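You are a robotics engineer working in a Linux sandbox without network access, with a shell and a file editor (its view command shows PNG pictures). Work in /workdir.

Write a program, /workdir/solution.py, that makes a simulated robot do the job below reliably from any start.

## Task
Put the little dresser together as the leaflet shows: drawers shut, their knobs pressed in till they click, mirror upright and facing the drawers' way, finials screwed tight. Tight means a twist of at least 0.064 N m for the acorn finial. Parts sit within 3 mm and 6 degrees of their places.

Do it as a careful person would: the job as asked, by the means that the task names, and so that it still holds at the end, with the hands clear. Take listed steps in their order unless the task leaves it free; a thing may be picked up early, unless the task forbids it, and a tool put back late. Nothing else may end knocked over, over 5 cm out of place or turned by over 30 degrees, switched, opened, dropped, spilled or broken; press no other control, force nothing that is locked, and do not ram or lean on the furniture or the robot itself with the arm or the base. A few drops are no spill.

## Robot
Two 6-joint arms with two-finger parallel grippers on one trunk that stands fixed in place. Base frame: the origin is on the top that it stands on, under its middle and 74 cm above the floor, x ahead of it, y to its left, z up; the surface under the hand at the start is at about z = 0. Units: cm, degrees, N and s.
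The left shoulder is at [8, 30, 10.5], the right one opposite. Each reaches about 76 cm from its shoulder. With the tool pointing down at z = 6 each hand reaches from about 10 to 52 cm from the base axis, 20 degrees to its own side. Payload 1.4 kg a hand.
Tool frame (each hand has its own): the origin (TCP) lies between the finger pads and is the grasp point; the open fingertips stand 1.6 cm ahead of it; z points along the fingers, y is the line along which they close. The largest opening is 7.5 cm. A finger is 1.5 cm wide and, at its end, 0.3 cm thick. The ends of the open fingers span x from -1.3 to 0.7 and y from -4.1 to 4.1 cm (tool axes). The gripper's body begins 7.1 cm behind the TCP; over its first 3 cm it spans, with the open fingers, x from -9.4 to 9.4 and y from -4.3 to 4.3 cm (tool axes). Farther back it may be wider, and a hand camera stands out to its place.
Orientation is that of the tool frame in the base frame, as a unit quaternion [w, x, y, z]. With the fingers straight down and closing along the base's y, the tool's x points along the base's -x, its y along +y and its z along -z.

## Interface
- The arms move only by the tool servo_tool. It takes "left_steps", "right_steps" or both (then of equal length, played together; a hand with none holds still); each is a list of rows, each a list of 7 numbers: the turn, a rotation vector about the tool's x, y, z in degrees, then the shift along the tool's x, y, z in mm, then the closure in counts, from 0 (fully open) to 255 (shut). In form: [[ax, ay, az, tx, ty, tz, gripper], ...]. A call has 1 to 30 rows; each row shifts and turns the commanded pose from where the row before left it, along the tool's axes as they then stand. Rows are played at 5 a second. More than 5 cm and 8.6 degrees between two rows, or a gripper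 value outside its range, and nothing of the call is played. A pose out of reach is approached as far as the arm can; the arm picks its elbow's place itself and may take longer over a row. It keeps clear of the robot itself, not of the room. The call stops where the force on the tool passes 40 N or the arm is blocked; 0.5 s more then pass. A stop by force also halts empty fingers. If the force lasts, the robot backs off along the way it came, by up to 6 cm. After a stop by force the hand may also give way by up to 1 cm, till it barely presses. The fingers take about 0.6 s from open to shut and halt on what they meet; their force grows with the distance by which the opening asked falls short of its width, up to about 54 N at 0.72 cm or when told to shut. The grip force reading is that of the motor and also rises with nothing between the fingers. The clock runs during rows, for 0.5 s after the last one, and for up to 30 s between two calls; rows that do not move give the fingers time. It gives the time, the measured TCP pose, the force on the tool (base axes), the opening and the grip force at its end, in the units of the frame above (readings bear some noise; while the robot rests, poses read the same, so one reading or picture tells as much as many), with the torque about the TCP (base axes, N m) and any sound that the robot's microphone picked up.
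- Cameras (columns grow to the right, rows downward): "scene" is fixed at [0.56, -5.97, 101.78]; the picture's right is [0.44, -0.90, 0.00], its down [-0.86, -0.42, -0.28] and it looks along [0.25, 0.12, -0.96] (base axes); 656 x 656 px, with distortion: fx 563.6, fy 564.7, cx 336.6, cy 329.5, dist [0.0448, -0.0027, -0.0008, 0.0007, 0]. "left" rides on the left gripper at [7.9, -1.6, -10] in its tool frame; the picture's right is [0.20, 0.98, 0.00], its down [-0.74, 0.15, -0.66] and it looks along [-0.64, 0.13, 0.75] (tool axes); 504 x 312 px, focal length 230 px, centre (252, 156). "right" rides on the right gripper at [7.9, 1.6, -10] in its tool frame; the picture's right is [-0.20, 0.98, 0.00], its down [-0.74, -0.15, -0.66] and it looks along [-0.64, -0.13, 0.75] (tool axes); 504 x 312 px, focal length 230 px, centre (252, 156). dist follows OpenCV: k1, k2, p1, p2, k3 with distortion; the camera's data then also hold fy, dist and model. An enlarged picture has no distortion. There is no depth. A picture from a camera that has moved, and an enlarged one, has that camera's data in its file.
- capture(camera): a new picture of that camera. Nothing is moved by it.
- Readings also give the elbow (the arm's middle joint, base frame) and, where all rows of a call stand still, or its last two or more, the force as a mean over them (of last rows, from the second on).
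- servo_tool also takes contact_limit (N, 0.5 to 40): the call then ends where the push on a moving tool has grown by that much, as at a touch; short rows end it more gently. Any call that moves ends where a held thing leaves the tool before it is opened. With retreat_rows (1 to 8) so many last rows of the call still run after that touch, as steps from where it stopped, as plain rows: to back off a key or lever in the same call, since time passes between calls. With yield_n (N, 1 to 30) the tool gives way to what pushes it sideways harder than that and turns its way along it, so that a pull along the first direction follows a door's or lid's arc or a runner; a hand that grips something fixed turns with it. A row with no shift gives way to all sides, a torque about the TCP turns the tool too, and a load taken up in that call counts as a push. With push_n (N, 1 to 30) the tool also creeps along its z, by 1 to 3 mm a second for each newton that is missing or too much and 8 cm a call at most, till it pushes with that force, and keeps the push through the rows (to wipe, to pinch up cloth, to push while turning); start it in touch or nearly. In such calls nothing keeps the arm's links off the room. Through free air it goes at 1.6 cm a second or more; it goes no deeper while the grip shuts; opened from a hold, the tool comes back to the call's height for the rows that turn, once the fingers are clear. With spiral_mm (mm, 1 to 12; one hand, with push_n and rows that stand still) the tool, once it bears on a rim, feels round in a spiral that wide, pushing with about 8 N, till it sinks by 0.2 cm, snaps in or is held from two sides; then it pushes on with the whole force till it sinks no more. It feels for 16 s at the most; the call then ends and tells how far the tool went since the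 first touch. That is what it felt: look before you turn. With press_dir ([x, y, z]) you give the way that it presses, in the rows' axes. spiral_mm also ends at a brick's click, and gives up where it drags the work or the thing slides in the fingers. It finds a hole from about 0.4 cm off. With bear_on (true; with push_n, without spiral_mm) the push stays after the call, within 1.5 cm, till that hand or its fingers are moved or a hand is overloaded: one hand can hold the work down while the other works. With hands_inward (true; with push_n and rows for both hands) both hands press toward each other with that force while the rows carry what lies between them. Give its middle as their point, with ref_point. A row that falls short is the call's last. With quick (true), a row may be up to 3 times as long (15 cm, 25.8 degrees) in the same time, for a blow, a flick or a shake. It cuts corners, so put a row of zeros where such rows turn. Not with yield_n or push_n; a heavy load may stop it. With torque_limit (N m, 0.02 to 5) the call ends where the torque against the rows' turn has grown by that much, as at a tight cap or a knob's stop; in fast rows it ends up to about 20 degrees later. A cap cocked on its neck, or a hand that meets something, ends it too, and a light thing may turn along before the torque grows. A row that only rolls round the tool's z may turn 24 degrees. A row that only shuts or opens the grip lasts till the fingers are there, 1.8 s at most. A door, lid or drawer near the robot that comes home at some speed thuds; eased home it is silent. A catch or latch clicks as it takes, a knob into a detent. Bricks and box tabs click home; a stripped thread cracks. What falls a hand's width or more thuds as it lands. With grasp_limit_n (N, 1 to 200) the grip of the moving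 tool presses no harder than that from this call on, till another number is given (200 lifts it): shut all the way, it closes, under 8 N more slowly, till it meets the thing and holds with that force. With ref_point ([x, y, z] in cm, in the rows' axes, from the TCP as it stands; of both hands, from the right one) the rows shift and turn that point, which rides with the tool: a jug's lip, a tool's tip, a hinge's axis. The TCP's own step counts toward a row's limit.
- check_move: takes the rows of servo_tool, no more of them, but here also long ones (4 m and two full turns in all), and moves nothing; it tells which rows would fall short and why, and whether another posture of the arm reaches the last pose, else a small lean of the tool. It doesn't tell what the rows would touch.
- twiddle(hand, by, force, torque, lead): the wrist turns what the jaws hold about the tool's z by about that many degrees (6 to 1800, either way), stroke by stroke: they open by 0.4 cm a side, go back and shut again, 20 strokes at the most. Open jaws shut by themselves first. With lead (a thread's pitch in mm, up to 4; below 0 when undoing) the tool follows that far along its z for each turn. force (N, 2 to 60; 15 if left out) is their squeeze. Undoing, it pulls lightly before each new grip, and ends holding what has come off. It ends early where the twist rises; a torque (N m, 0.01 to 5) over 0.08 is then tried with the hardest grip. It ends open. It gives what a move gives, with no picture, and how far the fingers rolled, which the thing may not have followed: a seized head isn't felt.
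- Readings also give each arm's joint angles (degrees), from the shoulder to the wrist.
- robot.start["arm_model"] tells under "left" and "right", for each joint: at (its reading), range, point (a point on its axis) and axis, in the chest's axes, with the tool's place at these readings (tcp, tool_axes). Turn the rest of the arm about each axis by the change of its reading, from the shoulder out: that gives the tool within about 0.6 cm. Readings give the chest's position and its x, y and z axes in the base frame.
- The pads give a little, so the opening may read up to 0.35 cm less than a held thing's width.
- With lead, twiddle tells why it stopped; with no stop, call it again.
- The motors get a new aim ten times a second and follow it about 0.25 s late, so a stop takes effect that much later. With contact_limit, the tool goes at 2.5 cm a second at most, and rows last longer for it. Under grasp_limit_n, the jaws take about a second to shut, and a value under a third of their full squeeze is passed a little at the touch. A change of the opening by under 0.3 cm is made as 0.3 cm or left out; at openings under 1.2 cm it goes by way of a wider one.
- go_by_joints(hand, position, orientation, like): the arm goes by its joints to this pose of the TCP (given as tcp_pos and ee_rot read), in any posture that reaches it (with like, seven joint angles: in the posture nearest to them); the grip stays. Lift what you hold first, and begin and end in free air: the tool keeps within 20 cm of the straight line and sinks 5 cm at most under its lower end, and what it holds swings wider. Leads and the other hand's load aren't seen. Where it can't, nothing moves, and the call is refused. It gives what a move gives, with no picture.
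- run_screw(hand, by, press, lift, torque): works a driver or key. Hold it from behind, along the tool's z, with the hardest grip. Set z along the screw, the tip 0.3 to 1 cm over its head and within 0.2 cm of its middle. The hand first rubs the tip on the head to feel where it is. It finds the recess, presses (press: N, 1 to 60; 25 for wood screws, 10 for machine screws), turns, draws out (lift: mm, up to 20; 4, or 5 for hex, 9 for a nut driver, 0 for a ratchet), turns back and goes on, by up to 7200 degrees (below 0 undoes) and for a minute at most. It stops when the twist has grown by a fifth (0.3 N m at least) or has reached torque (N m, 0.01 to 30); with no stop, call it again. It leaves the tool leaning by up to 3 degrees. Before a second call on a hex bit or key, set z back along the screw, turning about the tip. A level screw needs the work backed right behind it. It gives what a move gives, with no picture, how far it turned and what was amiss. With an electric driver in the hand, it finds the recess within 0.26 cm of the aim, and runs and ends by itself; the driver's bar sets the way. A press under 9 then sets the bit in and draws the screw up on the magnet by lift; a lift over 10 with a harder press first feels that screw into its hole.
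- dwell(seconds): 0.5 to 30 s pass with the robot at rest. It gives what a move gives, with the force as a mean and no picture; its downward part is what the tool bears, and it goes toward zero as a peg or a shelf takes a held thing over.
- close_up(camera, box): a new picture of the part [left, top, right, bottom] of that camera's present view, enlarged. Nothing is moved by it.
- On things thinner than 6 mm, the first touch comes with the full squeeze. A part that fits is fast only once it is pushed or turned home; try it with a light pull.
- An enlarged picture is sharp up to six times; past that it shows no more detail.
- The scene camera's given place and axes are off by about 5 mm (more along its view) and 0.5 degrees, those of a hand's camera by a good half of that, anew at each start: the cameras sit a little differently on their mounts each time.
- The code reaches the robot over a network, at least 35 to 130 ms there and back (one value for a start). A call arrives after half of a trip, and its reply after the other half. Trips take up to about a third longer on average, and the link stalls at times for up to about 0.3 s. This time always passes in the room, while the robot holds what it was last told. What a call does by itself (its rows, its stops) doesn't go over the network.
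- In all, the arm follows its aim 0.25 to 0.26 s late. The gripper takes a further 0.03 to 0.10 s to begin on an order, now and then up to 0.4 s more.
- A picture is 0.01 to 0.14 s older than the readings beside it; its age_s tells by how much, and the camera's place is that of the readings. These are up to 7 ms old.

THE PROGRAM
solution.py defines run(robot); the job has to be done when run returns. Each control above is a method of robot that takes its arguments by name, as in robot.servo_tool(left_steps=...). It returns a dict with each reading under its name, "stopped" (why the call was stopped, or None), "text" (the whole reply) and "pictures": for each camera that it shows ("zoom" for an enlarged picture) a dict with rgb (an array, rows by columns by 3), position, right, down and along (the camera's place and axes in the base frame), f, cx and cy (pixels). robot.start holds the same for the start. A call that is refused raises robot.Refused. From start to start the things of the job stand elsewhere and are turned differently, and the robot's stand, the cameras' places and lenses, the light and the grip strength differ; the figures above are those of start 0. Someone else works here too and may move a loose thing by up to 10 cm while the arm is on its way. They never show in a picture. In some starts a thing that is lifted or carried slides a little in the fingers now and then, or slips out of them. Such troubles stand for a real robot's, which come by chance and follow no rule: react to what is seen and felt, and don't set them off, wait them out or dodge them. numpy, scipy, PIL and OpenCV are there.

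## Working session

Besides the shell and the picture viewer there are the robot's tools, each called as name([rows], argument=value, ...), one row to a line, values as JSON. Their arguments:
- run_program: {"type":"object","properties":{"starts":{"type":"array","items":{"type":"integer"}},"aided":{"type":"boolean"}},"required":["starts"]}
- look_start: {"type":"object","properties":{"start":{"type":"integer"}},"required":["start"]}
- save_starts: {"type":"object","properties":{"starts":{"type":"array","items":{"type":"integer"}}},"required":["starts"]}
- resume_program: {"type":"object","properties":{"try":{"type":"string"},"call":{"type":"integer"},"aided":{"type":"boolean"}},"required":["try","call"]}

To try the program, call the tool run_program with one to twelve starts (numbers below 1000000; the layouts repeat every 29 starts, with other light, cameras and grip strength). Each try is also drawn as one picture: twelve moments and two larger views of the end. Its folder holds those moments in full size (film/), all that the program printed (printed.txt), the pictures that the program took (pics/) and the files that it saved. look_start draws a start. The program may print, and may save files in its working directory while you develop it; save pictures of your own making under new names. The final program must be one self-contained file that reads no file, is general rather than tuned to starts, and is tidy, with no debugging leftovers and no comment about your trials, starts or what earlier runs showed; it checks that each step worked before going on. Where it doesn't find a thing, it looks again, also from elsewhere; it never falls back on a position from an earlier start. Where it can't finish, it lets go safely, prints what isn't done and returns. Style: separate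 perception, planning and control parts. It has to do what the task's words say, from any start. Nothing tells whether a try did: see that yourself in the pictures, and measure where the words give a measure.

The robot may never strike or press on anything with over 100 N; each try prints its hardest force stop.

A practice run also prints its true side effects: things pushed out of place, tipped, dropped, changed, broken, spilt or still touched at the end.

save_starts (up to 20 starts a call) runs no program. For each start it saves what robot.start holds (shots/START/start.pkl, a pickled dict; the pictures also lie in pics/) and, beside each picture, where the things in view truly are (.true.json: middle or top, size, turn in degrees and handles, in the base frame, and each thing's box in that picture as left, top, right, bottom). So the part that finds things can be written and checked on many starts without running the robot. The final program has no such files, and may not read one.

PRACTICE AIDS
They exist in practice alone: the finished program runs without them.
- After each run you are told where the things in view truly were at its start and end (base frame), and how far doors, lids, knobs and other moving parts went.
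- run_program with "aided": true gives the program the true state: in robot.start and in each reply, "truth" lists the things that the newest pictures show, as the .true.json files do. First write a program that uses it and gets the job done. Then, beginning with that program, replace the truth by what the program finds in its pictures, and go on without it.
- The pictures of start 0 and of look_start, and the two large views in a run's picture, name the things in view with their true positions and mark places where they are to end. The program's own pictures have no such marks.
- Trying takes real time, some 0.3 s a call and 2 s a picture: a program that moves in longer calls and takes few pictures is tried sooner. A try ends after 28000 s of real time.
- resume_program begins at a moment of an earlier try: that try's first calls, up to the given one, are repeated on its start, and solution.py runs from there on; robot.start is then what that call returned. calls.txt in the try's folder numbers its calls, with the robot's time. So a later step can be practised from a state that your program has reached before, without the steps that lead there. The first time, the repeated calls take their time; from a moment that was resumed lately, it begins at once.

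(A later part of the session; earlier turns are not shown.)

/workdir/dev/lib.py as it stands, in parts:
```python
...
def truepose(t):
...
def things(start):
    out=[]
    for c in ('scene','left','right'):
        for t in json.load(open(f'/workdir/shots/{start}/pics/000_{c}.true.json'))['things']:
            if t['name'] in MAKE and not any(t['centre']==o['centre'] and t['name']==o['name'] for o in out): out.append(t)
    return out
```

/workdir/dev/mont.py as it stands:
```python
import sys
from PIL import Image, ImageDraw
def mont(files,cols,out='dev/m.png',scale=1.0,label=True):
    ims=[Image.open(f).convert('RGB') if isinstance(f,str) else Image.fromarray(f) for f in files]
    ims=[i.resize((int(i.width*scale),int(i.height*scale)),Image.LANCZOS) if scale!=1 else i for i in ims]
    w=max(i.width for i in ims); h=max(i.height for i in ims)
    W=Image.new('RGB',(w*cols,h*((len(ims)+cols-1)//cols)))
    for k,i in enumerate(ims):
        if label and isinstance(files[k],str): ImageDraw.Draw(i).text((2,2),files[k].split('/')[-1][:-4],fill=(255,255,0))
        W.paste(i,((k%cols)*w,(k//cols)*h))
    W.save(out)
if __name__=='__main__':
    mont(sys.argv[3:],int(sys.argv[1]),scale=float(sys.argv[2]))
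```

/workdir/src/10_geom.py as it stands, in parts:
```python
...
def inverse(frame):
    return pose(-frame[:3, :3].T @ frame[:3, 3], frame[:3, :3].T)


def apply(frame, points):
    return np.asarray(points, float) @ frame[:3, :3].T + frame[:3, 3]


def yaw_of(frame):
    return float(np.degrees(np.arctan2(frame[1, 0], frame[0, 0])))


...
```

```bash
cd /workdir && cat src/35_bench.py src/40_plan.py
```

```text
class Part(Node):
    """A thing on the bench. It is unknown, lies loose, is held, or is fitted to the dresser."""

    def __init__(self, kind, name=None):
        super().__init__(name or kind.name, shape=kind.shape)
        self.kind, self.known, self.fitted, self.holder_play = kind, False, False, None

    @property
    def middle(self):
        return apply(self.pose, self.shape.middle)

    def lay(self, frame):
        """Notes that it lies loose at about this pose."""
        self.parent, self.local, self.known, self.fitted, self.holder_play = None, frame.copy(), True, False, None
        self.loosen()

    def loosen(self, scale=1.0):
        """Allows for the ways in which it can lie otherwise than thought."""
        if self.holder_play:
            self.doubt(*self.holder_play)
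        elif self.kind.turned:
            along = unit(self.pose[:3, 2] * (1, 1, 0) + (1e-3, 0, 0))
            self.doubt((0.3 * scale, 0.3 * scale, 0.12), (6 * scale, 6 * scale, 0), pose(self.middle, self.pose[:3, :3]))
            about = twist_matrix(inverse(self.pose) @ pose(self.middle, np.c_[along, np.cross(EZ, along), EZ]))
            root = about * np.r_[0.3 * scale, 0.3 * scale, 0.12, 0, np.radians([4 * scale, 5 * scale])]
            self.cov = root @ root.T
        else:
            self.doubt((0.25 * scale, 0.25 * scale, 0.01), (0.05, 0.05, 1.2 * scale), pose(self.middle))


class Bench:
    """What is known of the board and the parts, and the looking that keeps it up to date."""

    def __init__(self, link):
        self.link, self.start = link, link.robot.start['pictures']
        self.overhead = Node('scene camera', camera_pose(self.start['scene']))
        self.board, self.chest = Part(BOARD), Part(CHEST)
        self.kit = [Part(kind) for kind, *_ in KIT]
        self.drawers, self.knobs, (self.rail,), self.posts, (self.mirror,) = (
            [part for part in self.kit if part.kind is kind] for kind in (DRAWER, KNOB, RAIL, POST, MIRROR))
        self.finials = [Part(FINIAL), Part(FINIAL)]
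        self.parts = [self.board, self.chest] + self.kit + self.finials

    def known(self):
        return [part for part in self.parts if part.known]

    def scene(self):
        return self.known() + [hand.node for hand in self.link.hands]

    def support(self, points):
        """Height of the board or the table under points."""
        local = apply(inverse(self.board.pose), points)
        return BOARD_TOP * ((np.abs(local[..., 0]) < 36) & (np.abs(local[..., 1]) < 15))

    def view(self, hand=None, box=None, picture=None):
        """A picture from a hand or, with none, from the scene camera."""
        picture = picture or self.link.picture(hand.side if hand else 'scene', box)
        screens = [other.spheres()[0] + (0, 0, 0, 0.4) for other in self.link.hands if other is not hand]
        return View(picture, hand.camera if hand else self.overhead, np.vstack(screens))

    def close_view(self, hand, points, least=130):
        """An enlarged picture round some points, or None if they are not in the camera's field."""
        wide = View(self.start[hand.side if hand else 'scene'], hand.camera if hand else self.overhead)
        pixels, depths = wide.project(np.asarray(points))
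        pixels = pixels[(depths > 3) & wide.inside(pixels, -30)]
        if not len(pixels):
            return None
        size = wide.size * np.clip(max((np.ptp(pixels, axis=0) + 30) / wide.size), least / wide.size[0], 1)
        corner = np.clip((pixels.min(0) + pixels.max(0) - size) / 2, 0, wide.size - size)
        return self.view(hand, np.r_[corner, corner + size])

    def measure(self, views, subjects=()):
        """Fits the cameras' carriers and the subjects to some views. Returns the subjects that were recognised."""
        hands = [hand for hand in self.link.hands if any(view.camera is hand.camera for view in views)]
        carriers = [hand.node for hand in hands] + [self.overhead] * any(view.camera is self.overhead for view in views)
        parts = list(subjects) + [part for part in self.known() if part not in subjects and part.shape.radius > 4]
        pairs = [(view, part) for view in views for part in parts if self._may_show(view, part)]
        while True:
            fit = Fit(carriers + [part for part in subjects if part in parts], self.scene())
            for carrier in carriers:
                fit.hunt([(view, part) for view, part in pairs if carrier in view.camera.chain()
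                          and carrier not in part.chain()], [carrier])
            for part in fit.free[len(carriers):]:
                fit.hunt([(view, shown) for view, shown in pairs if part in shown.chain()], [part])
            fit.refine(pairs)
            evidence = {part: fit.evidence(part) for part in parts}
            absent = [part for part, (share, count) in evidence.items() if count and share < 0.33]
            if not absent:
                break
            fit.undo()
            parts = [part for part in parts if part not in absent]
            pairs = [(view, part) for view, part in pairs if part in parts]
        for hand in hands:
            hand.learn(fit.cov_of(hand.node))
        self.last_fit = fit
        return [part for part in subjects if part in parts and evidence[part][1] >= 20]

    @staticmethod
    def _may_show(view, part):
        pixel, depth = view.project(part.middle)
        return depth > -part.shape.radius and (depth < 2 * part.shape.radius
                                               or view.inside(pixel, -1.5 * part.shape.radius * view.focal[0] / depth))

    def calibrate(self, hand, view):
        """Finds how a hand's camera sits on its mount, from the edges of the fingers."""
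        size, view.size = view.size, np.minimum(view.size, (view.size[0], 225))
        fit = Fit([hand.camera], [hand.node])
        fit.hunt([(view, hand.node)])
        fit.refine([(view, hand.node)])
        view.size = size
        if fit.evidence()[0] < 0.35:
            fit.undo()

    def find_board(self):
        """Finds the board with the kit in its holders, and the hands' true places beside it, in the first pictures."""
        solids = list(BOARD.shape.solids)
        for kind, home, *_ in KIT:
            solids += [Solid(*np.split(apply(home, solid.corners), 2), solid.material) for solid in kind.shape.solids]
        views = [self.view(hand, picture=self.start[hand.side]) for hand in self.link.hands]
        overhead = self.view(picture=self.start['scene'])
        for hand, view in zip(self.link.hands, views):
            self.calibrate(hand, view)
        maps = [ColourMap(view, [hand.node for hand in self.link.hands]) for view in [overhead] + views]
        spots = np.stack(np.meshgrid(np.arange(24, 41, 0.8), np.arange(-8, 13, 0.8), 0), -1).reshape(-1, 3)
        guesses = likely_poses(maps, Shape(solids), CORK, [turn(EZ, yaw) for yaw in range(-104, -75, 2)], spots, 45, 1)
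        if not guesses:
            raise Trouble('the board was not found')
        self.board.lay(guesses[0][1])
        for part, (_, home, cm, degrees) in zip(self.kit, KIT):
            part.parent, part.local, part.known, part.holder_play = self.board, home.copy(), True, (cm, degrees)
            part.loosen()
        self.board.loosen(3)
        self.overhead.doubt(0.3, 0.3)
        fit = Fit([self.board, self.overhead], self.scene())
        pairs = [(overhead, part) for part in self.known()]
        fit.hunt(pairs, [self.board])
        fit.refine(pairs)
        self.overhead.doubt(0.1, 0.1)
        for view in views:
            self.measure([view])
        return [overhead] + views

    def find(self, part, views, centre, radius):
        """Searches some views for a part that lies loose within a radius of a point."""
        kind, part.known = part.kind, False
        maps = [ColourMap(view, self.scene()) for view in views]
        step = float(np.clip(kind.shape.radius / 8, 0.35, 1.0))
        spots = np.stack(np.meshgrid(*[np.arange(-radius, radius, step)] * 2, 0), -1).reshape(-1, 3)
        spots = spots[np.linalg.norm(spots, axis=1) < radius] + (centre[0], centre[1], 0)
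        spots[:, 2] = self.support(spots)
        height = apply(kind.attitudes[0], kind.shape.middle)[2] * EZ
        votes = [m.vote(spots + height, kind.colour) for m in maps]
        if kind is not MIRROR:
            spots = spots[np.max([chance * usable for chance, usable in votes], 0) > 0.4]
        yaws = range(0, 360, 30 if kind.turned else 10)
        attitudes = [turn(EZ, yaw) @ attitude for attitude in kind.attitudes
                     for yaw in ([0] if kind.turned and attitude[2, 2] > 0.99 else yaws)]
        best = 0.42, None
        for colours, frame in likely_poses(maps, kind.shape, kind.colour, attitudes, spots, 9 if kind.turned else 16):
            part.lay(frame)
            part.loosen(2.5)
            fit, pairs = Fit([part], self.scene()), [(view, part) for view in views]
            fit.hunt(pairs)
            fit.refine(pairs)
            share, count = fit.evidence()
            if count >= 10 and share + 0.15 * min(colours - 0.4, 0.4) > best[0]:
                best = share + 0.15 * min(colours - 0.4, 0.4), part.pose
        part.known = best[1] is not None
        if part.known:
            part.lay(best[1])
        self.last_score = best[0]
        return part.known

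# ======================================================================================================
# Planning: kinematics, clearances and paths
# ======================================================================================================

DOWN = pose(axes=np.diag([-1.0, 1.0, -1.0]))
JOINTS = [0, 1, 3, 4, 5, 6]
SQUARE = np.array([0.0, 0.0, 90.0, 90.0, 90.0, 0.0])
JOINT_AXES = np.array([EZ, EY, EY, EY, EX, EZ])
OPEN = 7.5


def tool_at(position, heading, tilt=0.0):
    """Tool pose with the fingers down, then raised by tilt toward heading. The camera is on the other side."""
    return pose(position) @ turn(EZ, heading) @ turn(EY, -tilt) @ DOWN


class Kinematics:
    """One arm. Joint angles are counted from the square posture, about the axes JOINT_AXES."""

    def __init__(self, model, chest):
        at, points, axes = (np.array(model[key], float)[JOINTS] for key in ('at', 'point', 'axis'))
        motion, self.points, self.signs = np.eye(4), np.zeros((6, 3)), np.zeros(6)
        for i in range(6):
            self.points[i] = apply(motion, points[i]) + chest
            self.signs[i] = np.sign(motion[:3, :3] @ axes[i] @ JOINT_AXES[i])
            motion = motion @ turn_about(points[i], axes[i], SQUARE[i] - at[i])
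        self.points[:, 1] = self.points[0, 1]
        self.points[4, 0] = self.points[5, 0] = self.points[3, 0]
        self.tool = pose(apply(motion, model['tcp']) + chest) @ DOWN
        self.tool[1, 3] = self.points[0, 1]
        self.limits = np.sort((np.array(model['range'], float)[JOINTS] - SQUARE[:, None]) * self.signs[:, None], 1)

    def from_readings(self, angles):
        return (np.array(angles, float)[JOINTS] - SQUARE) * self.signs

    def links(self, joints):
        """For postures (n by 6), the motion of each link from the square posture (n by 6 by 4 by 4)."""
        joints = np.radians(np.atleast_2d(joints))
        steps = np.tile(np.eye(4), (len(joints), 6, 1, 1))
        for i, axis in enumerate(JOINT_AXES.argmax(1)):
            a, b = (axis + 1) % 3, (axis + 2) % 3
            steps[:, i, a, a] = steps[:, i, b, b] = np.cos(joints[:, i])
            steps[:, i, b, a], steps[:, i, a, b] = np.sin(joints[:, i]), -np.sin(joints[:, i])
            steps[:, i, :3, 3] = self.points[i] - steps[:, i, :3, :3] @ self.points[i]
            if i:
                steps[:, i] = steps[:, i - 1] @ steps[:, i]
        return steps

    def forward(self, joints):
        tools = self.links(joints)[:, 5] @ self.tool
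        return tools if np.ndim(joints) > 1 else tools[0]

    def jacobian(self, joints):
        """Shift (cm) and turn (radians) of the tool, in base axes, for each degree of each joint."""
        links = self.links(joints)[0]
        axes = np.einsum('iab,ib->ia', links[:, :3, :3], JOINT_AXES)
        points = np.einsum('iab,ib->ia', links[:, :3, :3], self.points) + links[:, :3, 3]
        return np.radians(np.c_[np.cross(axes, (links[5] @ self.tool)[:3, 3] - points), axes].T)

    def solve(self, tools):
        """The posture for each tool pose, whatever the joint limits; NaN where it is too far."""
        base, shoulder, elbow, pitch, wrist = self.points[:5]
        motion = np.asarray(tools) @ inverse(self.tool)
        centre = motion[..., :3, :3] @ wrist + motion[..., :3, 3] - base
        azimuth = np.arctan2(centre[..., 1], centre[..., 0])
        cos, sin = np.cos(azimuth)[..., None], np.sin(azimuth)[..., None]
        row_x = cos * motion[..., 0, :3] + sin * motion[..., 1, :3]
        row_y = cos * motion[..., 1, :3] - sin * motion[..., 0, :3]
        slope = np.arctan2(row_x[..., 2], motion[..., 2, 2])
        drop = pitch[2] - wrist[2]
        out = np.hypot(centre[..., 0], centre[..., 1]) + drop * np.sin(slope) - (shoulder - base)[0]
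        up = centre[..., 2] + drop * np.cos(slope) - (shoulder - base)[2]
        upper, fore = norm(elbow - shoulder), norm(pitch - elbow)
        bend = (out ** 2 + up ** 2 - upper ** 2 - fore ** 2) / (2 * upper * fore)
        bend = np.arccos(np.where(np.abs(bend) < 1, bend, np.nan))
        lean = np.arctan2(out, up) - np.arctan2(fore * np.sin(bend), upper + fore * np.cos(bend))
        bend = bend - np.arctan2((pitch - elbow)[0], (pitch - elbow)[2])
        return wrap(np.degrees(np.stack([azimuth, lean, bend, slope - lean - bend, -np.arcsin(np.clip(row_y[..., 2], -1, 1)),
                                         np.arctan2(row_y[..., 0], row_y[..., 1])], -1)))

    def slack(self, joints):
        """Degrees left to the nearest joint limit; below zero if the posture is impossible."""
        room = np.minimum(joints - self.limits[:, 0], self.limits[:, 1] - joints).min(-1)
        return np.where(np.isnan(room), -99.0, room)


def beads(start, end, count, radius):
    return np.c_[np.linspace(start, end, count), np.full(count, radius)]


def finger_beads(gap):
    """Spheres that fill both fingers, in the tool's frame."""
    rows = []
    for z, back, count, thick in ((1.45, -0.7, 4, 0.32), (0.9, -1.25, 4, 0.42), (0.3, -1.85, 5, 0.52), (-0.4, -2.5, 5, 0.64),
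                                  (-1.2, -3.2, 5, 0.85), (-2.1, -4.1, 5, 1.2), (-3.2, -5.3, 5, 1.7), (-4.7, -8.2, 6, 2.3)):
        for side in (-1, 1):
            y = side * (gap + thick) / 2
            rows.append(beads((0.65 - thick / 2, y, z), (back + thick / 3, y, z), count, thick / 2))
    return np.vstack(rows)


def gripper_beads(gap, camera_y):
    """Spheres that fill the gripper's body and its camera, in the tool's frame."""
    width = max(3.1, gap / 2 + 1.4)
    return np.vstack([beads((-0.5, y, -6.6), (-8.3, y, -6.6), 5, 1.45) for y in np.linspace(-width, width, 5)]
                     + [beads((-4.4, 0, -10), (-4.4, 0, -13), 2, 3.6), beads((-8.4, 0, -9.5), (-8.4, 0, -9.5), 1, 2.2),
                        beads((0, 0.3 * camera_y, -11.5), (6.5, camera_y, -11.2), 5, 1.1),
                        beads((8.7, 1.1 * camera_y, -10.9), (8.7, 1.1 * camera_y, -10.9), 1, 2.1)])


def moved_beads(frames, spheres):
    """Spheres (m by 4) carried by frames (n by 4 by 4), as n by m by 4."""
    centres = np.einsum('nab,mb->nma', frames[:, :3, :3], spheres[:, :3]) + frames[:, None, :3, 3]
    return np.concatenate([centres, np.broadcast_to(spheres[None, :, 3:], centres.shape[:2] + (1,))], 2)


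def bead_gaps(a, b):
    """Least gap between two sets of spheres, for each of n postures."""
    apart = np.linalg.norm(a[..., :, None, :3] - b[..., None, :, :3], axis=-1)
    return (apart - a[..., :, None, 3] - b[..., None, :, 3]).min((-1, -2))


def box_gaps(spheres, obstacles, horizon=4.0):
    """Least gap between spheres (n by m by 4) and the obstacles, each a pose with boxes (k by low, high by 3)."""
    listed = spheres.reshape(-1, 4)
    gaps = np.full(len(listed), horizon)
    for frame, boxes in obstacles:
        local = (listed[:, :3] - frame[:3, 3]) @ frame[:3, :3]
        reach = listed[:, 3:] + horizon
        near = np.flatnonzero(np.all((local > boxes[:, 0].min(0) - reach) & (local < boxes[:, 1].max(0) + reach), 1))
        if len(near):
            beyond = np.maximum(boxes[:, 0] - local[near, None], local[near, None] - boxes[:, 1])
            apart = np.linalg.norm(np.maximum(beyond, 0), axis=2) + np.minimum(beyond.max(2), 0)
            gaps[near] = np.minimum(gaps[near], apart.min(1) - listed[near, 3])
    return gaps.reshape(spheres.shape[:2]).min(1)


class Body:
    """The room that one arm takes up."""

    def __init__(self, kinematics, camera_y):
        self.kinematics, self.camera_y = kinematics, camera_y
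        base, shoulder, elbow, pitch, wrist = kinematics.points[:5]
        self.parts = [(0, np.vstack([beads(base - 3 * EZ, base, 2, 4.3), beads(shoulder, shoulder, 1, 4.8)])),
                      (1, beads(shoulder + 5 * EZ, elbow - 4 * EZ, 6, 3.7)),
                      (2, np.vstack([beads(elbow, elbow + (3, 0, 5), 2, 5.2), beads(elbow + (8, 0, 6), pitch, 6, 3.8)])),
                      (3, np.vstack([beads(wrist + 4.5 * EX, wrist + 7.3 * EX, 2, 3.8), beads(wrist, pitch + (4, 0, -2), 2, 3.8)]))]

    def spheres(self, joints, gap):
        """Spheres of the arm, of the gripper's body and of the fingers, and the tool's poses."""
        links = self.kinematics.links(joints)
        tools = links[:, 5] @ self.kinematics.tool
        arm = np.concatenate([moved_beads(links[:, link], spheres) for link, spheres in self.parts], 1)
        return arm, moved_beads(tools, gripper_beads(gap, self.camera_y)), moved_beads(tools, finger_beads(gap)), tools


class Room:
    """What one arm has to keep clear of, for a given opening and load."""

    def __init__(self, body, obstacles, others, gap, load=None, touchable=()):
        self.body, self.obstacles, self.others, self.gap, self.load = body, obstacles, others, gap, load
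        self.touchable = list(touchable)

    def clearance(self, joints):
        """Least gap for each posture. The arm and the gripper's body are asked for more than fingers and load."""
        joints = np.atleast_2d(joints)
        slack = self.body.kinematics.slack(joints)
        result = np.minimum(slack, -1.0)
        valid = slack >= 0
        if valid.any():
            arm, gripper, fingers, tools = self.body.spheres(joints[valid], self.gap)
            if self.load is not None:
                fingers = np.concatenate([fingers, moved_beads(tools, self.load)], 1)
            hand, bulk = np.concatenate([gripper, fingers[:, ::3]], 1), np.concatenate([arm[:, 3:], gripper], 1)
            result[valid] = np.min([box_gaps(bulk, self.obstacles + self.touchable) - 0.3, box_gaps(fingers, self.obstacles),
                                    bead_gaps(hand, arm[:, :9]) + 0.3,
                                    bead_gaps(np.concatenate([arm, hand], 1), self.others) - 0.3], 0)
        return result

    def between(self, a, b, step=1.2):
        """Postures on the straight way through joint space, about a step (cm) apart."""
        count = int(np.abs(b - a) @ [0.8, 0.8, 0.6, 0.5, 0.35, 0.2] / step / 1.4) + 2
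        return np.linspace(a, b, count)

    def passable(self, a, b, margin):
        postures = self.between(a, b)
        return all(len(part) == 0 or self.clearance(part).min() >= margin for part in (postures[3::6], postures))

    def path(self, start, goal, margin=1.2):
        """Postures that lead from start to goal by straight moves with a margin all round, or None."""
        ways_out = [self._way_out(end, margin) for end in (start, goal)]
        if ways_out[0] is None or ways_out[1] is None:
            return None
        middle = self._search(ways_out[0][-1], ways_out[1][-1], margin)
        return None if middle is None else ways_out[0][:-1] + middle + ways_out[1][-2::-1]

    def _way_out(self, joints, margin):
        """A short straight move from a tight place to one with the margin."""
        here = self.clearance(joints)[0]
        if here >= margin:
            return [joints]
        kinematics = self.body.kinematics
        tool = kinematics.forward(joints)
        directions = [EZ, -tool[:3, 2]] + [unit(EZ * up + flat(0, 0, 0, a)[:3, 0]) for up in (1, 0) for a in range(0, 360, 45)]
        best = None
        for direction in directions:
            line = kinematics.solve([pose(direction * d) @ tool for d in np.arange(0.5, 9, 0.5)])
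            line = np.clip(line, kinematics.limits[:, 0] + 0.5, kinematics.limits[:, 1] - 0.5)
            gaps = self.clearance(line)
            if (gaps >= margin).any():
                end = int(np.argmax(gaps >= margin))
                cost = np.sum(margin - gaps[:end]) + 20 * max(0, min(here, 0.5) - gaps[:end + 1].min())
                if best is None or cost < best[0]:
                    best = cost, [joints] + list(line[1:end:2]) + [line[end]]
        return None if best is None else best[1]

    def _search(self, start, goal, margin):
        if self.passable(start, goal, margin):
            return [start, goal]
        for share in (0.3, 0.6, 1.0):
            raised = [end + share * np.array([0, -14, -12, -10, 0, 0]) for end in (start, goal)]
            way = [start] + raised + [goal]
            if all(self.passable(a, b, margin) for a, b in zip(way, way[1:])):
                return self._shortened(way, margin)
        random = np.random.default_rng(0)
        low = np.minimum(start, goal) - [25, 30, 30, 35, 25, 30]
        high = np.maximum(start, goal) + [25, 15, 15, 10, 25, 30]
        trees = [[[start]], [[goal]]]
        for count in range(300):
            grown, other = trees[count % 2], trees[1 - count % 2]
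            aim = random.uniform(low, high)
            branch = min(grown, key=lambda way: norm(way[-1] - aim))
            postures = self.between(branch[-1], aim)[1:]
            blocked = np.flatnonzero(self.clearance(postures) < margin + 0.1)
            reached = blocked[0] - 2 if len(blocked) else len(postures) - 1
            if reached < 0:
                continue
            grown.append(branch + [postures[reached]])
            partner = min(other, key=lambda way: norm(way[-1] - postures[reached]))
            if self.passable(postures[reached], partner[-1], margin):
                way = grown[-1] + partner[::-1]
                return self._shortened(way[::-1] if count % 2 else way, margin)
        return None

    def _shortened(self, way, margin):
        result, index = [way[0]], 0
        while index < len(way) - 1:
            index = next(k for k in range(len(way) - 1, index, -1) if k == index + 1 or self.passable(way[index], way[k], margin))
            result.append(way[index])
        return result



def paced(kinematics, way, pace):
    """Postures, one for each row, along a way through joint space; they slow down at its corners and its ends."""
    steps = np.diff(way, axis=0)
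    ways = unit(steps)
    corners = [0] + [i + 1 for i in range(len(steps) - 1) if ways[i] @ ways[i + 1] < 0.85] + [len(steps)]
    rows = []
    for first, last in zip(corners, corners[1:]):
        dense = np.vstack([way[first]] + [np.linspace(way[i], way[i + 1], 4)[1:] for i in range(first, last)])
        tools = kinematics.forward(dense)
        cosines = (np.einsum('nab,nab->n', tools[1:, :3, :3], tools[:-1, :3, :3]) - 1) / 2
        lengths = np.max([np.linalg.norm(np.diff(tools[:, :3, 3], axis=0), axis=1) / 3.2,
                          np.degrees(np.arccos(np.clip(cosines, -1, 1))) / 6.0, np.abs(np.diff(dense, axis=0)).max(1) / 6.0], 0)
        total = np.r_[0, np.cumsum(lengths + 1e-9)]
        times = np.linspace(0, 1, int(total[-1] / pace) + 3)[1:]
        marks = total[-1] * (0.3 * times + 0.7 * times ** 2 * (3 - 2 * times))
        rows += list(np.column_stack([np.interp(marks, total, column) for column in dense.T]))
    return np.array(rows)
```

```bash
cd /workdir && cat src/50_control.py; cat dev/lib.py dev/build.py dev/t10.py; ls dev runs shots
```

```text
# ======================================================================================================
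# Control: moving soft arms exactly
# ======================================================================================================

STIFFNESS = np.radians([80.0, 80.0, 80.0, 10.0, 10.0, 10.0])


class Trouble(Exception):
    """A step did not work."""


class Offsets:
    """How far the true joint angles lie from their readings.

    A Gaussian process with a steady share, a share that changes with the posture, and play that changes with travel."""

    STEADY, BENDING, PLAY = np.array([1.3, 1.3, 1.3, 1.3, 1.3, 2.0]), 0.55, 0.18

    def __init__(self):
        self.samples = []

    def _kernel(self, a, b):
        near = np.exp(-0.5 * np.sum(((a[:, None, :6] - b[None, :, :6]) / (35, 30, 30, 35, 35, 70)) ** 2, 2))
        still = np.exp(-np.abs(a[:, None, 6:] - b[None, :, 6:]) / 1.5)
        values = self.STEADY ** 2 + self.BENDING ** 2 * near[..., None] + self.PLAY ** 2 * still
        return np.einsum('abi,ij->aibj', values, np.eye(6)).reshape(6 * len(a), 6 * len(b))

    def predict(self, joints, travel):
        here = np.r_[joints, travel][None]
        prior = self._kernel(here, here)
        if not self.samples:
            return np.zeros(6), prior
        chosen = self.samples[-3:] + sorted(self.samples[:-3], key=lambda sample: norm(sample[0][:6] - joints))[:12]
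        places, information = np.array([s[0] for s in chosen]), block_diag(*[s[1] for s in chosen])
        cross = self._kernel(places, here)
        gain = np.linalg.solve((np.eye(len(information)) + information @ self._kernel(places, places)).T, cross).T
        return gain @ np.concatenate([s[2] for s in chosen]), prior - gain @ information @ cross

    def learn(self, joints, travel, before, after):
        """Keeps what a picture added, given the mean and covariance before and after it."""
        (mean, cov), (new_mean, new_cov) = before, after
        information = np.linalg.inv(new_cov) - np.linalg.inv(cov)
        pull = np.linalg.solve(new_cov, new_mean) - np.linalg.solve(cov, mean)
        fading = np.linalg.inv(np.eye(6) + information * 0.03 ** 2)
        self.samples = [s for s in self.samples if norm(s[0][6:] - travel) > 0.15]
        self.samples.append((np.r_[joints, travel], fading @ information, fading @ pull))


class Leads:
    """How far a command has to run ahead of each joint: its sag, and its friction in the way that it moves."""

    def __init__(self):
        self.values = np.c_[np.zeros(6), (0.4, 0.75, 0.9, 1.0, 0.8, 0.85)]
        self.cov = np.tile(np.diag([0.5 ** 2, 0.2 ** 2]), (6, 1, 1))

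    def lead(self, ways):
        return self.values[:, 0] + self.values[:, 1] * ways

    def unsettle(self, degrees):
        self.cov[:, 0, 0] += degrees ** 2

    def learn(self, joint, way, lead):
        row = np.array([1.0, way])
        gain = self.cov[joint] @ row / (row @ self.cov[joint] @ row + 0.15 ** 2)
        self.values[joint] += gain * np.clip(lead - row @ self.values[joint], -1.5, 1.5)
        self.cov[joint] -= np.outer(gain, row @ self.cov[joint]) - np.diag([0.05 ** 2, 0.02 ** 2])


class Link:
    """The robot's calls. Every reply brings both hands up to date."""

    def __init__(self, robot):
        self.robot, self.sounds = robot, []
        self.left, self.right = self.hands = [Hand(self, side, robot.start) for side in ('left', 'right')]

    def call(self, name, **arguments):
        reply = getattr(self.robot, name)(**arguments)
        for hand in self.hands:
            hand.read(reply)
        self.sounds += [word for word in ('click', 'thud', 'crack') if word in str(reply.get('text', '')).lower()]
        return reply

    def picture(self, camera, box=None):
        if box is None:
            return self.call('capture', camera=camera)['pictures'][camera]
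        return self.call('close_up', camera=camera, box=[float(side) for side in box])['pictures']['zoom']

    def play(self, commands, **options):
        """Plays lists of commanded postures, one for each hand that moves."""
        rows = {hand: hand.rows(postures) for hand, postures in commands.items()}
        count = max(len(steps) for steps in rows.values())
        for hand, steps in rows.items():
            steps += [[0.0] * 6 + [hand.closure]] * (count - len(steps))
        for start in range(0, count, 30):
            reply = self.call('servo_tool', **{hand.side + '_steps': steps[start:start + 30] for hand, steps in rows.items()},
                              **options)
            if reply.get('stopped'):
                for hand in rows:
                    hand.command = hand.kinematics.forward(hand.joints)
                    hand.leads.unsettle(2.0)
                raise Trouble('a move was stopped: ' + str(reply['stopped']))


class Hand:
    """One arm. Postures and poses that it is given are true ones; it allows for its offsets, sag and friction."""

    def __init__(self, link, side, start):
        self.link, self.side = link, side
        self.kinematics = Kinematics(start['arm_model'][side], np.array(start['chest position']))
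        self.offsets, self.leads, self.travel, self.closure = Offsets(), Leads(), np.zeros(6), 0
        self.joints = self.kinematics.from_readings(start[side + '_joint angles'])
        self.node, self.gap, self.load = Node(side + ' hand'), None, None
        self.read(start)
        self.command = self.kinematics.forward(self.joints)
        self.camera = Node(side + ' camera', inverse(self.command) @ camera_pose(start['pictures'][side]), parent=self.node)
        self.camera.doubt(0.2, 0.3)
        self.body = Body(self.kinematics, self.camera.local[1, 3])

    @property
    def other(self):
        return self.link.right if self is self.link.left else self.link.left

    @property
    def pose(self):
        return self.node.pose

    @property
    def posture(self):
        return self.joints + self.offset

    def read(self, reply):
        if self.side + '_joint angles' not in reply:
            return
        joints = self.kinematics.from_readings(reply[self.side + '_joint angles'])
        gap = float(reply[self.side + '_finger_gap'])
        if gap != self.gap:
            self.gap, self.node.shape = gap, finger_shape(gap)
        self.travel = self.travel + np.abs(joints - self.joints)
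        self.joints = joints
        self._locate()

    def _locate(self):
        self.offset, self.offset_cov = self.offsets.predict(self.joints, self.travel)
        self.node.local = self.kinematics.forward(self.posture)
        jacobian = self._tool_jacobian()
        self.node.cov = jacobian @ self.offset_cov @ jacobian.T

    def _tool_jacobian(self):
        axes = self.pose[:3, :3].T
        return block_diag(axes, axes) @ self.kinematics.jacobian(self.posture)

    def learn(self, cov):
        """Takes in the pose that a fit has given the hand's node."""
        back = np.linalg.inv(self._tool_jacobian())
        after = self.offset + back @ difference(self.kinematics.forward(self.posture), self.pose), back @ cov @ back.T
        self.offsets.learn(self.joints, self.travel, (self.offset, self.offset_cov), after)
        self._locate()

    def spheres(self):
        """The arm with the gripper's body, and the fingers."""
        arm, gripper, fingers, _ = self.body.spheres(self.posture[None], self.gap)
        return np.vstack([arm[0], gripper[0]]), fingers[0]

    def rows(self, postures):
        """Rows of servo_tool that lead the commanded pose through the postures."""
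        rows = []
        for goal in self.kinematics.forward(np.atleast_2d(postures)):
            cm, degrees = distance(self.command, goal)
            start, count = self.command, int(max(cm / 4.8, degrees / 8.4)) + 1
            for index in range(count):
                reached = blend(start, goal, (index + 1) / count)
                step = difference(self.command, reached)
                rows.append([float(value) for value in np.r_[np.degrees(step[3:]), 10 * step[:3]]] + [self.closure])
                self.command = reached
        return rows

    def bending(self, force, point=None):
        """The lead of each joint that makes the tool press with a force (N, base axes) at a point."""
        arm = np.zeros(3) if point is None else point - self.pose[:3, 3]
        return np.degrees(self.kinematics.jacobian(self.posture).T @ np.r_[force, np.cross(arm, force)]) / 100 / STIFFNESS

    def commands(self, postures):
        """Commands that make the joints pass through true postures, and the way that each joint moves."""
        shares = np.linspace(0, 1, len(postures))[:, None]
        moved = np.abs(np.diff(np.vstack([self.posture, postures]), axis=0)).sum(0)
        final = self.offsets.predict(postures[-1] - self.offset, self.travel + moved)[0]
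        aims = postures - self.offset - shares * (final - self.offset)
        padded = np.vstack([self.joints, aims, aims[-1]])
        ways = np.clip((padded[2:] - padded[:-2]) / 0.02, -1, 1) * (moved > 0.07)
        ways[-1] = ways[max(len(ways) - 2, 0)]
        limits = self.kinematics.limits
        return np.clip(aims + self.leads.lead(ways), limits[:, 0] + 0.3, limits[:, 1] - 0.3), ways

    def follow(self, way, pace=1.0, extra=0.0, free=True):
        """Goes along a list of postures. A move through free air also teaches the leads."""
        postures = paced(self.kinematics, np.vstack([self.posture, way]), pace)
        commands, ways = self.commands(postures)
        commands = commands + extra
        start = self.joints
        self.link.play({self: np.vstack([commands, commands[-1]])})
        if free:
            self.leads.unsettle(min(0.4, 0.01 * norm(self.joints - start)))
            last = postures[-1] - postures[max(len(postures) - 5, 0)]
            for joint in np.flatnonzero((np.abs(last) > 0.4) & (np.abs(self.joints - start) > 0.4) & (last * ways[-1] > 0)):
                self.leads.learn(joint, np.sign(last[joint]), commands[-1, joint] - self.joints[joint])

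    def glide(self, *tools, pace=0.25, **options):
        """Goes in straight lines through tool poses."""
        line = [self.pose]
        for tool in tools:
            cm, degrees = distance(line[-1], tool)
            line += [blend(line[-1], tool, share) for share in np.linspace(0, 1, int(max(cm, degrees / 4)) + 2)[1:]]
        way = self.kinematics.solve(line[1:])
        if self.kinematics.slack(way - self.offset).min() < -2:
            raise Trouble('a pose is out of reach')
        self.follow(way, pace, **options)

    def settle(self, tool, point=None, tolerance=0.08, tries=3):
        """Glides to a pose, and again while a point that rides with the tool (base frame, as it will lie) is off."""
        local = np.zeros(3) if point is None else apply(inverse(tool), point)
        for _ in range(tries):
            if norm(apply(self.pose, local) - apply(tool, local)) < tolerance and distance(self.pose, tool)[1] < 1.2:
                break
            self.glide(tool)

    def relax(self):
        """Takes the push off every joint."""
        self.link.play({self: [self.joints + self.leads.lead(0)] * 2})

    def set_gap(self, gap, force=None):
        """Opens or shuts the fingers, pressing no harder than force."""
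        self.closure = int(np.clip(round((1 - (gap + 0.04) / OPEN) * 255), 0, 255)) if gap > 0 else 255
        options = {} if force is None else {'grasp_limit_n': force}
        self.link.play({self: [self.kinematics.solve(self.command)] * 2}, **options)
import sys,pickle,json,time,os,glob
sys.path.insert(0,'/workdir/dev')
for _f in sorted(glob.glob('/workdir/src/*.py')): exec(compile(open(_f).read(),_f,'exec'))
from mont import mont
np.set_printoptions(precision=2,suppress=True,linewidth=200)
def campose(p):
    R=Rotation.from_matrix(np.c_[p['right'],p['down'],p['along']]).as_matrix(); return pose(p['position'],R)
def draw(view,nodes,scene,up=1,im=None):
    im=cv2.resize(view.rgb,None,fx=up,fy=up,interpolation=cv2.INTER_CUBIC) if im is None else im
    for n in nodes:
        o=Outline(view,n,scene,spacing=3/up,most=3000)
        if len(o.points)==0: continue
        for u in o.in_picture()[0]:
            x,y=np.round((u+0.5)*up-0.5).astype(int); im[y,x]=(255,255,0) if im[y,x].mean()<150 else (255,0,0)
    return im
MAKE={'little teal chest':'chest','little drawer':'drawer','scalloped rail':'rail','mirror post':'post','arched mirror':'mirror','brass drawer knob':'knob','acorn finial':'finial','dresser project board':'board'}
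def truepose(t):
    k=MAKE[t['name']]; c=np.array(t['centre'],float); F=flat(*c,t['yaw'])
    if k=='board': return F@shift(z=-1.4)
    if k=='chest': return F@shift(z=-4.3)
    if k=='drawer': return F@turn(EX,-1.8)@shift(y=-4.3)
    if k=='rail': return F@shift(z=-1.75)
    if k=='post': return F@shift(-0.5,0,-7.75)
    if k=='mirror': return F@shift(z=-7.2)
    if k=='knob': return F@turn(EX,-90)@shift(z=0.7)
    if k=='finial': return F@turn(EX,t['tilt'])@shift(z=-1.7)
def things(start):
    out=[]
    for c in ('scene','left','right'):
        for t in json.load(open(f'/workdir/shots/{start}/pics/000_{c}.true.json'))['things']:
            if t['name'] in MAKE and not any(t['centre']==o['centre'] and t['name']==o['name'] for o in out): out.append(t)
    return out
import sys,glob,json
# usage: build.py [files...]  (default: all of src)
fs=sys.argv[1:] or sorted(glob.glob('/workdir/src/*.py'))
t=''
for f in fs:
    t+= ('D.update(%s)\n'%open(f).read()) if f.endswith('.json') else open(f).read()
open('/workdir/solution.py','w').write(t.rstrip('\n')+'\n'); compile(t,'solution.py','exec')
from lib import *
class Fake:
    def __init__(s,st): s.start=pickle.load(open(f'shots/{st}/start.pkl','rb'))
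for st in [int(a) for a in sys.argv[1:]] or range(20):
    t0=time.time(); L=Link(Fake(st)); B=Bench(L); V=B.find_board(); T=things(st); t1=time.time()
    tb=truepose([t for t in T if 'board' in t['name']][0]); W=tb@inverse(B.board.pose)
    def err(p):
        c=[truepose(t) for t in T if MAKE[t['name']]==p.kind.name]
        if not p.known: return 'none'
        e=min(c,key=lambda F:norm(apply(F,p.shape.middle)-apply(W,p.middle)))
        return '%.1f/%.0f(%.2f)'%(norm(apply(e,p.shape.middle)-apply(W,p.middle)),distance(e,W@p.pose)[1] if p is B.chest else 0,B.last_score)
    B.find(B.chest,V,B.board.pose[:3,3],14); s=err(B.chest); t2=time.time()
    for f in B.finials: B.find(f,V,apply(B.board.pose,(25,-5,0)),24); s+=' '+err(f)
    print(st,'board',(difference(tb,B.board.pose)*[1,1,1,57,57,57])[[0,1,5]].round(1),s,L.left.offset.round(1),L.right.offset.round(1),'t %.1f %.1f %.1f'%(t1-t0,t2-t1,time.time()-t2))
dev:
D.json
ba.py
base.py
build.py
e1.py
e2.py
e3.py
j0.pkl
j16.pkl
kin.py
lib.py
m.png
m2.png
models0.py
mont.py
t1.py
t10.py
t2.py
t3.py
t4.py
t5.py
t6.py
t7.py
t8.py
t9.py

runs:
002_start1
003_start0
004_start19
005_start0
006_start19
007_start0
007_start17
007_start19
008_start0
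008_start16
009_start0
009_start16
010_start0
010_start16
011_start0

shots:
0
1
10
11
12
13
14
15
16
17
18
19
2
3
4
5
6
7
8
9
```

View /workdir/start0/pics/000_scene.png

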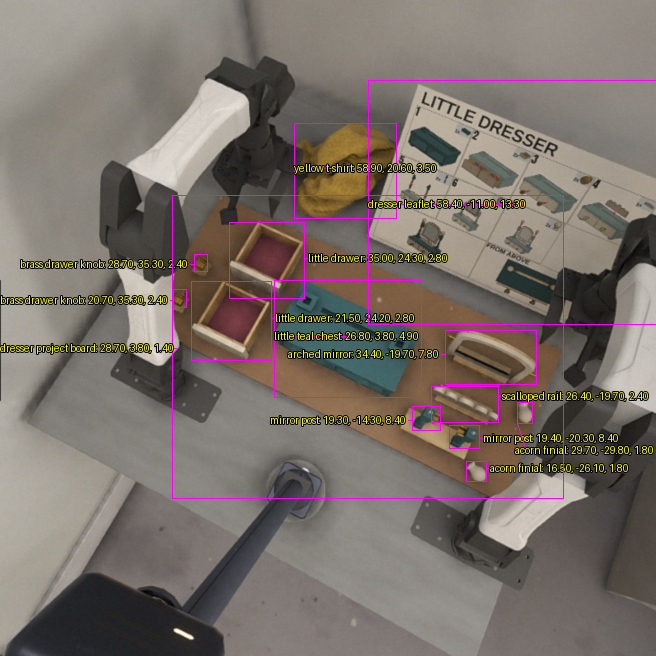

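```bash
cd /workdir && cat shots/0/pics/000_scene.true.json | head -c 3500; echo; cat > dev/t11.py <<'E'
from lib import *
for st in range(20):
    T=things(st); b=truepose([t for t in T if 'board' in t['name']][0])
    c=truepose([t for t in T if 'chest' in t['name']][0]); l=inverse(b)@c
    s=f'{st:2d} board {b[0,3]:.1f} {b[1,3]:.1f} {yaw_of(b):.0f} | chest base {c[0,3]:.1f} {c[1,3]:.1f} rel X{l[0,3]:.1f} Y{l[1,3]:.1f} yaw {yaw_of(l):.0f} |'
    for t in T:
        if 'finial' in t['name']:
            p=apply(inverse(b),t['centre']); s+=f' F X{p[0]:.1f} Y{p[1]:.1f} z{p[2]:.1f} yaw{t["yaw"]:.0f} tilt{t.get("tilt",0):.0f}'
    print(s)
E
cd dev && python3 t11.py; ls ../runs/011_start0; tail -5 ../runs/011_start0/calls.txt; cat e3.py | head -50
```

```text
{"time_s": 0.0, "things": [{"name": "little teal chest", "centre": [26.8, 3.8, 4.9], "size": [22.8, 11.3, 8.6], "yaw": -90.0, "tilt": 0, "foot_top_z": [0.6, 9.2], "box": [274, 280, 421, 397]}, {"name": "little drawer", "centre": [21.5, 24.2, 2.8], "size": [10.4, 4.6, 10.6], "yaw": -90.0, "tilt": 88, "foot_top_z": [0.3, 5.2], "box": [191, 281, 271, 360]}, {"name": "little drawer", "centre": [35.0, 24.3, 2.8], "size": [10.4, 4.6, 10.6], "yaw": -90.0, "tilt": 88, "foot_top_z": [0.3, 5.2], "box": [229, 222, 304, 298]}, {"name": "scalloped rail", "centre": [26.4, -19.7, 2.4], "size": [12.0, 0.8, 3.5], "yaw": -90.0, "tilt": 0, "foot_top_z": [0.6, 4.1], "box": [431, 386, 498, 422]}, {"name": "mirror post", "centre": [19.3, -14.3, 8.4], "size": [2.6, 1.6, 15.5], "yaw": -90.0, "tilt": 0, "foot_top_z": [0.6, 16.1], "box": [412, 406, 440, 430]}, {"name": "mirror post", "centre": [19.4, -20.3, 8.4], "size": [2.6, 1.6, 15.5], "yaw": 90.0, "tilt": 0, "foot_top_z": [0.6, 16.1], "box": [449, 425, 479, 448]}, {"name": "arched mirror",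 "centre": [34.4, -19.7, 7.8], "size": [15.8, 1.2, 14.4], "yaw": -90.0, "tilt": 0, "foot_top_z": [0.6, 15.0], "box": [445, 330, 536, 384]}, {"name": "brass drawer knob", "centre": [20.7, 35.3, 2.4], "size": [2.0, 2.0, 3.2], "yaw": -90.0, "tilt": 90, "foot_top_z": [1.4, 3.4], "box": [173, 289, 186, 307]}, {"name": "brass drawer knob", "centre": [28.7, 35.3, 2.4], "size": [2.0, 2.0, 3.2], "yaw": -90.0, "tilt": 90, "foot_top_z": [1.4, 3.4], "box": [194, 254, 207, 271]}, {"name": "acorn finial", "centre": [16.5, -26.1, 1.8], "size": [2.4, 2.4, 3.4], "yaw": 158.0, "tilt": 90, "foot_top_z": [0.4, 3.2], "box": [466, 461, 486, 481]}, {"name": "acorn finial", "centre": [29.7, -29.8, 1.8], "size": [2.4, 2.4, 3.4], "yaw": 124.0, "tilt": 90, "foot_top_z": [0.4, 3.2], "box": [517, 402, 532, 423]}, {"name": "yellow t-shirt", "centre": [58.9, 20.6, 3.5], "corners": [[47.4, 23.6, 0.3], [64.0, 12.0, 5.9], [68.6, 20.4, 3.1], [57.1, 32.9, 0.5]], "top_z": 10.3, "own_corners": [[61.3, 14.6, 0.1], [56.6, 19.7, 0.1], [60.0, 31.2, 0.1], [62.8, 23.0, 0.1]], "lies_open": 0.17, "neck": [61.0, 22.2, 7.7], "box": [294, 123, 396, 218]}, {"name": "dresser leaflet", "centre": [58.4, -11.0, 13.3], "size": [42.0, 19.3, 26.5], "yaw": -90.0, "tilt": 0, "foot_top_z": [0.0, 26.5], "box": [368, 80, 677, 324]}, {"name": "dresser project board", "centre": [28.7, 3.8, 1.4], "size": [72.0, 30.0, 2.8], "yaw": -90.0, "tilt": 0, "foot_top_z": [0.0, 2.8], "box": [172, 195, 563, 498]}]}
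 0 board 28.7 3.8 -90 | chest base 26.8 3.8 rel X0.0 Y-1.9 yaw 0 | F X29.9 Y-12.2 z1.8 yaw158 tilt90 F X33.6 Y1.0 z1.8 yaw124 tilt90
 1 board 30.6 4.1 -90 | chest base 27.3 4.7 rel X-0.6 Y-3.3 yaw -27 | F X29.9 Y-14.8 z1.8 yaw169 tilt90 F X25.5 Y-6.2 z1.8 yaw123 tilt90
 2 board 30.0 2.5 -90 | chest base 28.9 -2.8 rel X5.3 Y-1.1 yaw -87 | F X27.8 Y-13.0 z1.8 yaw-67 tilt90 F X22.6 Y0.5 z1.8 yaw165 tilt90
 3 board 35.4 0.9 -89 | chest base 34.1 4.4 rel X-3.5 Y-1.2 yaw -101 | F X29.7 Y-12.3 z1.8 yaw20 tilt90 F X38.5 Y-15.5 z1.2 yaw-124 tilt90
 4 board 30.4 6.2 -91 | chest base 31.2 11.9 rel X-5.7 Y0.7 yaw -89 | F X27.2 Y-13.6 z1.8 yaw59 tilt90 F X40.6 Y-10.5 z1.2 yaw-41 tilt90
 5 board 34.5 -0.4 -92 | chest base 31.2 1.8 rel X-2.1 Y-3.4 yaw 8 | F X29.5 Y-15.7 z1.3 yaw-119 tilt98 F X36.9 Y-2.5 z1.3 yaw-106 tilt97
 6 board 30.0 5.5 -90 | chest base 31.1 4.0 rel X1.5 Y1.1 yaw -128 | F X28.8 Y-16.4 z1.2 yaw-158 tilt90 F X38.4 Y-3.0 z1.2 yaw-87 tilt90
 7 board 30.0 5.5 -90 | chest base 26.4 2.3 rel X3.2 Y-3.6 yaw 180 | F X23.9 Y-17.4 z1.2 yaw-35 tilt90 F X39.2 Y-1.3 z1.2 yaw-53 tilt90
 8 board 30.0 5.5 -90 | chest base 26.1 4.6 rel X0.9 Y-3.9 yaw -92 | F X24.1 Y-18.1 z1.2 yaw-174 tilt90 F X36.3 Y-2.8 z1.7 yaw-103 tilt58
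 9 board 32.5 5.0 -93 | chest base 32.8 7.7 rel X-2.7 Y0.2 yaw -88 | F X29.2 Y-9.2 z1.8 yaw170 tilt90 F X13.1 Y-0.4 z1.8 yaw115 tilt90
10 board 31.8 1.1 -91 | chest base 31.5 -0.4 rel X1.5 Y-0.3 yaw -117 | F X32.1 Y-10.9 z2.3 yaw89 tilt0 F X40.2 Y-6.7 z1.2 yaw-95 tilt90
11 board 33.5 2.1 -85 | chest base 31.7 1.9 rel X0.0 Y-1.8 yaw -0 | F X23.6 Y-13.8 z1.8 yaw131 tilt90 F X39.6 Y-1.9 z1.2 yaw-5 tilt90
12 board 30.0 2.1 -91 | chest base 26.4 3.4 rel X-1.2 Y-3.6 yaw 179 | F X30.2 Y-15.2 z1.7 yaw-151 tilt57 F X26.4 Y-6.0 z1.8 yaw-158 tilt90
13 board 30.7 6.1 -91 | chest base 30.6 7.6 rel X-1.5 Y-0.1 yaw -53 | F X27.6 Y-16.5 z1.2 yaw-34 tilt90 F X39.1 Y-6.1 z1.2 yaw-109 tilt90
14 board 30.0 5.5 -90 | chest base 26.4 10.9 rel X-5.4 Y-3.6 yaw -78 | F X34.3 Y-18.3 z1.2 yaw162 tilt90 F X12.7 Y0.8 z1.8 yaw72 tilt90
15 board 29.5 5.8 -89 | chest base 27.8 0.0 rel X5.8 Y-1.8 yaw -105 | F X29.7 Y-11.8 z1.8 yaw-114 tilt90 F X38.9 Y-0.4 z1.2 yaw-112 tilt90
16 board 30.0 5.5 -90 | chest base 28.2 5.5 rel X0.0 Y-1.8 yaw 0 | F X33.0 Y-14.9 z1.7 yaw-176 tilt58
17 board 30.5 -1.3 -91 | chest base 27.0 1.1 rel X-2.3 Y-3.5 yaw 73 | F X20.1 Y-17.6 z1.2 yaw139 tilt90 F X11.8 Y-0.9 z1.8 yaw-109 tilt90
18 board 30.0 5.5 -90 | chest base 25.9 3.3 rel X2.2 Y-4.1 yaw -57 | F X28.7 Y-9.1 z1.8 yaw-110 tilt90 F X38.0 Y-6.5 z1.2 yaw-63 tilt90
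19 board 33.6 -1.3 -93 | chest base 34.2 -0.5 rel X-0.8 Y0.6 yaw -94 | F X30.4 Y-12.6 z1.8 yaw-37 tilt90 F X14.3 Y-1.3 z1.8 yaw123 tilt90
calls.txt
film
film.png
pics
printed.txt
solution.py
18 36.0 s servo_tool
19 37.5 s servo_tool
20 40.1 s servo_tool
21 41.3 s servo_tool
22 42.9 s servo_tool
def run(robot):
    np.set_printoptions(precision=1,suppress=True,linewidth=200)
    side='left'; k=Kinematics(robot.start['arm_model'][side],np.array(robot.start['chest position']))
    def quat(q): return Rotation.from_quat(q[1:]+q[:1]).as_matrix()
    S=dict(c=pose(robot.start[side+'_tcp_pos'],quat(robot.start[side+'_ee_rot'])))
    def play(qs,g=255,**kw):
        rows=[]
        for T in k.forward(np.array(qs)):
            cm,dg=distance(S['c'],T); n=int(max(cm/4.8,dg/8.4))+1; A=S['c']
            for i in range(n):
                U=blend(A,T,(i+1)/n); d=difference(S['c'],U); rows.append([*np.degrees(d[3:]),*d[:3]*10,g]); S['c']=U
        for i in range(0,len(rows),30): r=robot.servo_tool(left_steps=[[float(x) for x in a] for a in rows[i:i+30]],**kw)
        q=k.from_readings(r['left_joint angles']); tau=np.degrees(k.jacobian(q).T@np.r_[np.array(r['left_force'])/100,r['left_moment']])
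        print('p',np.array(r['left_tcp_pos']),'lead',qs[-1]-q,'tau',tau.round(2).tolist(),'F',r['left_force'],r['stopped'],[a for a in r if 'left' not in a and 'right' not in a and 'chest' not in a][3:])
        S['r']=r
        return q
    def go(q,hold=2,step=3.5,**kw):
        q0=k.solve(S['c']); n=int(np.abs(q-q0).max()/step)+1
        return play(list(np.linspace(q0,q,n+1)[1:])+[q]*hold,**kw)
    go(k.solve(tool_at((38,42,16),20,20))); go(k.solve(tool_at((36,44,8),25,45)))
    q0=k.solve(tool_at((36,44,1.2),25,45)); go(q0,step=1); J=k.jacobian(q0); K=np.array([80,80,80,10,10,10])
    for F in (2,4,7,10,14,18,22,26,30,10,0):
        go(q0+np.degrees(np.degrees(J[:3].T@[0,0,-F/100])/K),step=1.5)
        if S['r']['stopped']: print(S['r']['text']); break
    go(k.solve(tool_at((36,44,4),25,45)))
    print('contact limit'); go(k.solve(tool_at((36,44,-2),25,45)),contact_limit=3); print(S['r']['text'][:300])
    play([k.solve(S['c'])]*3)
    S['c']=pose(S['r'][side+'_tcp_pos'],quat(S['r'][side+'_ee_rot']))
    go(k.solve(tool_at((36,44,4),25,45)))
    print('push'); go(k.solve(tool_at((36,44,1.8),25,45))); play([k.solve(S['c'])]*10,push_n=8,press_dir=[0.707,0,0.707]); print(S['r']['text'][:300])
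    play([k.solve(S['c'])]*3); go(k.solve(tool_at((36,44,5),25,45)))
```

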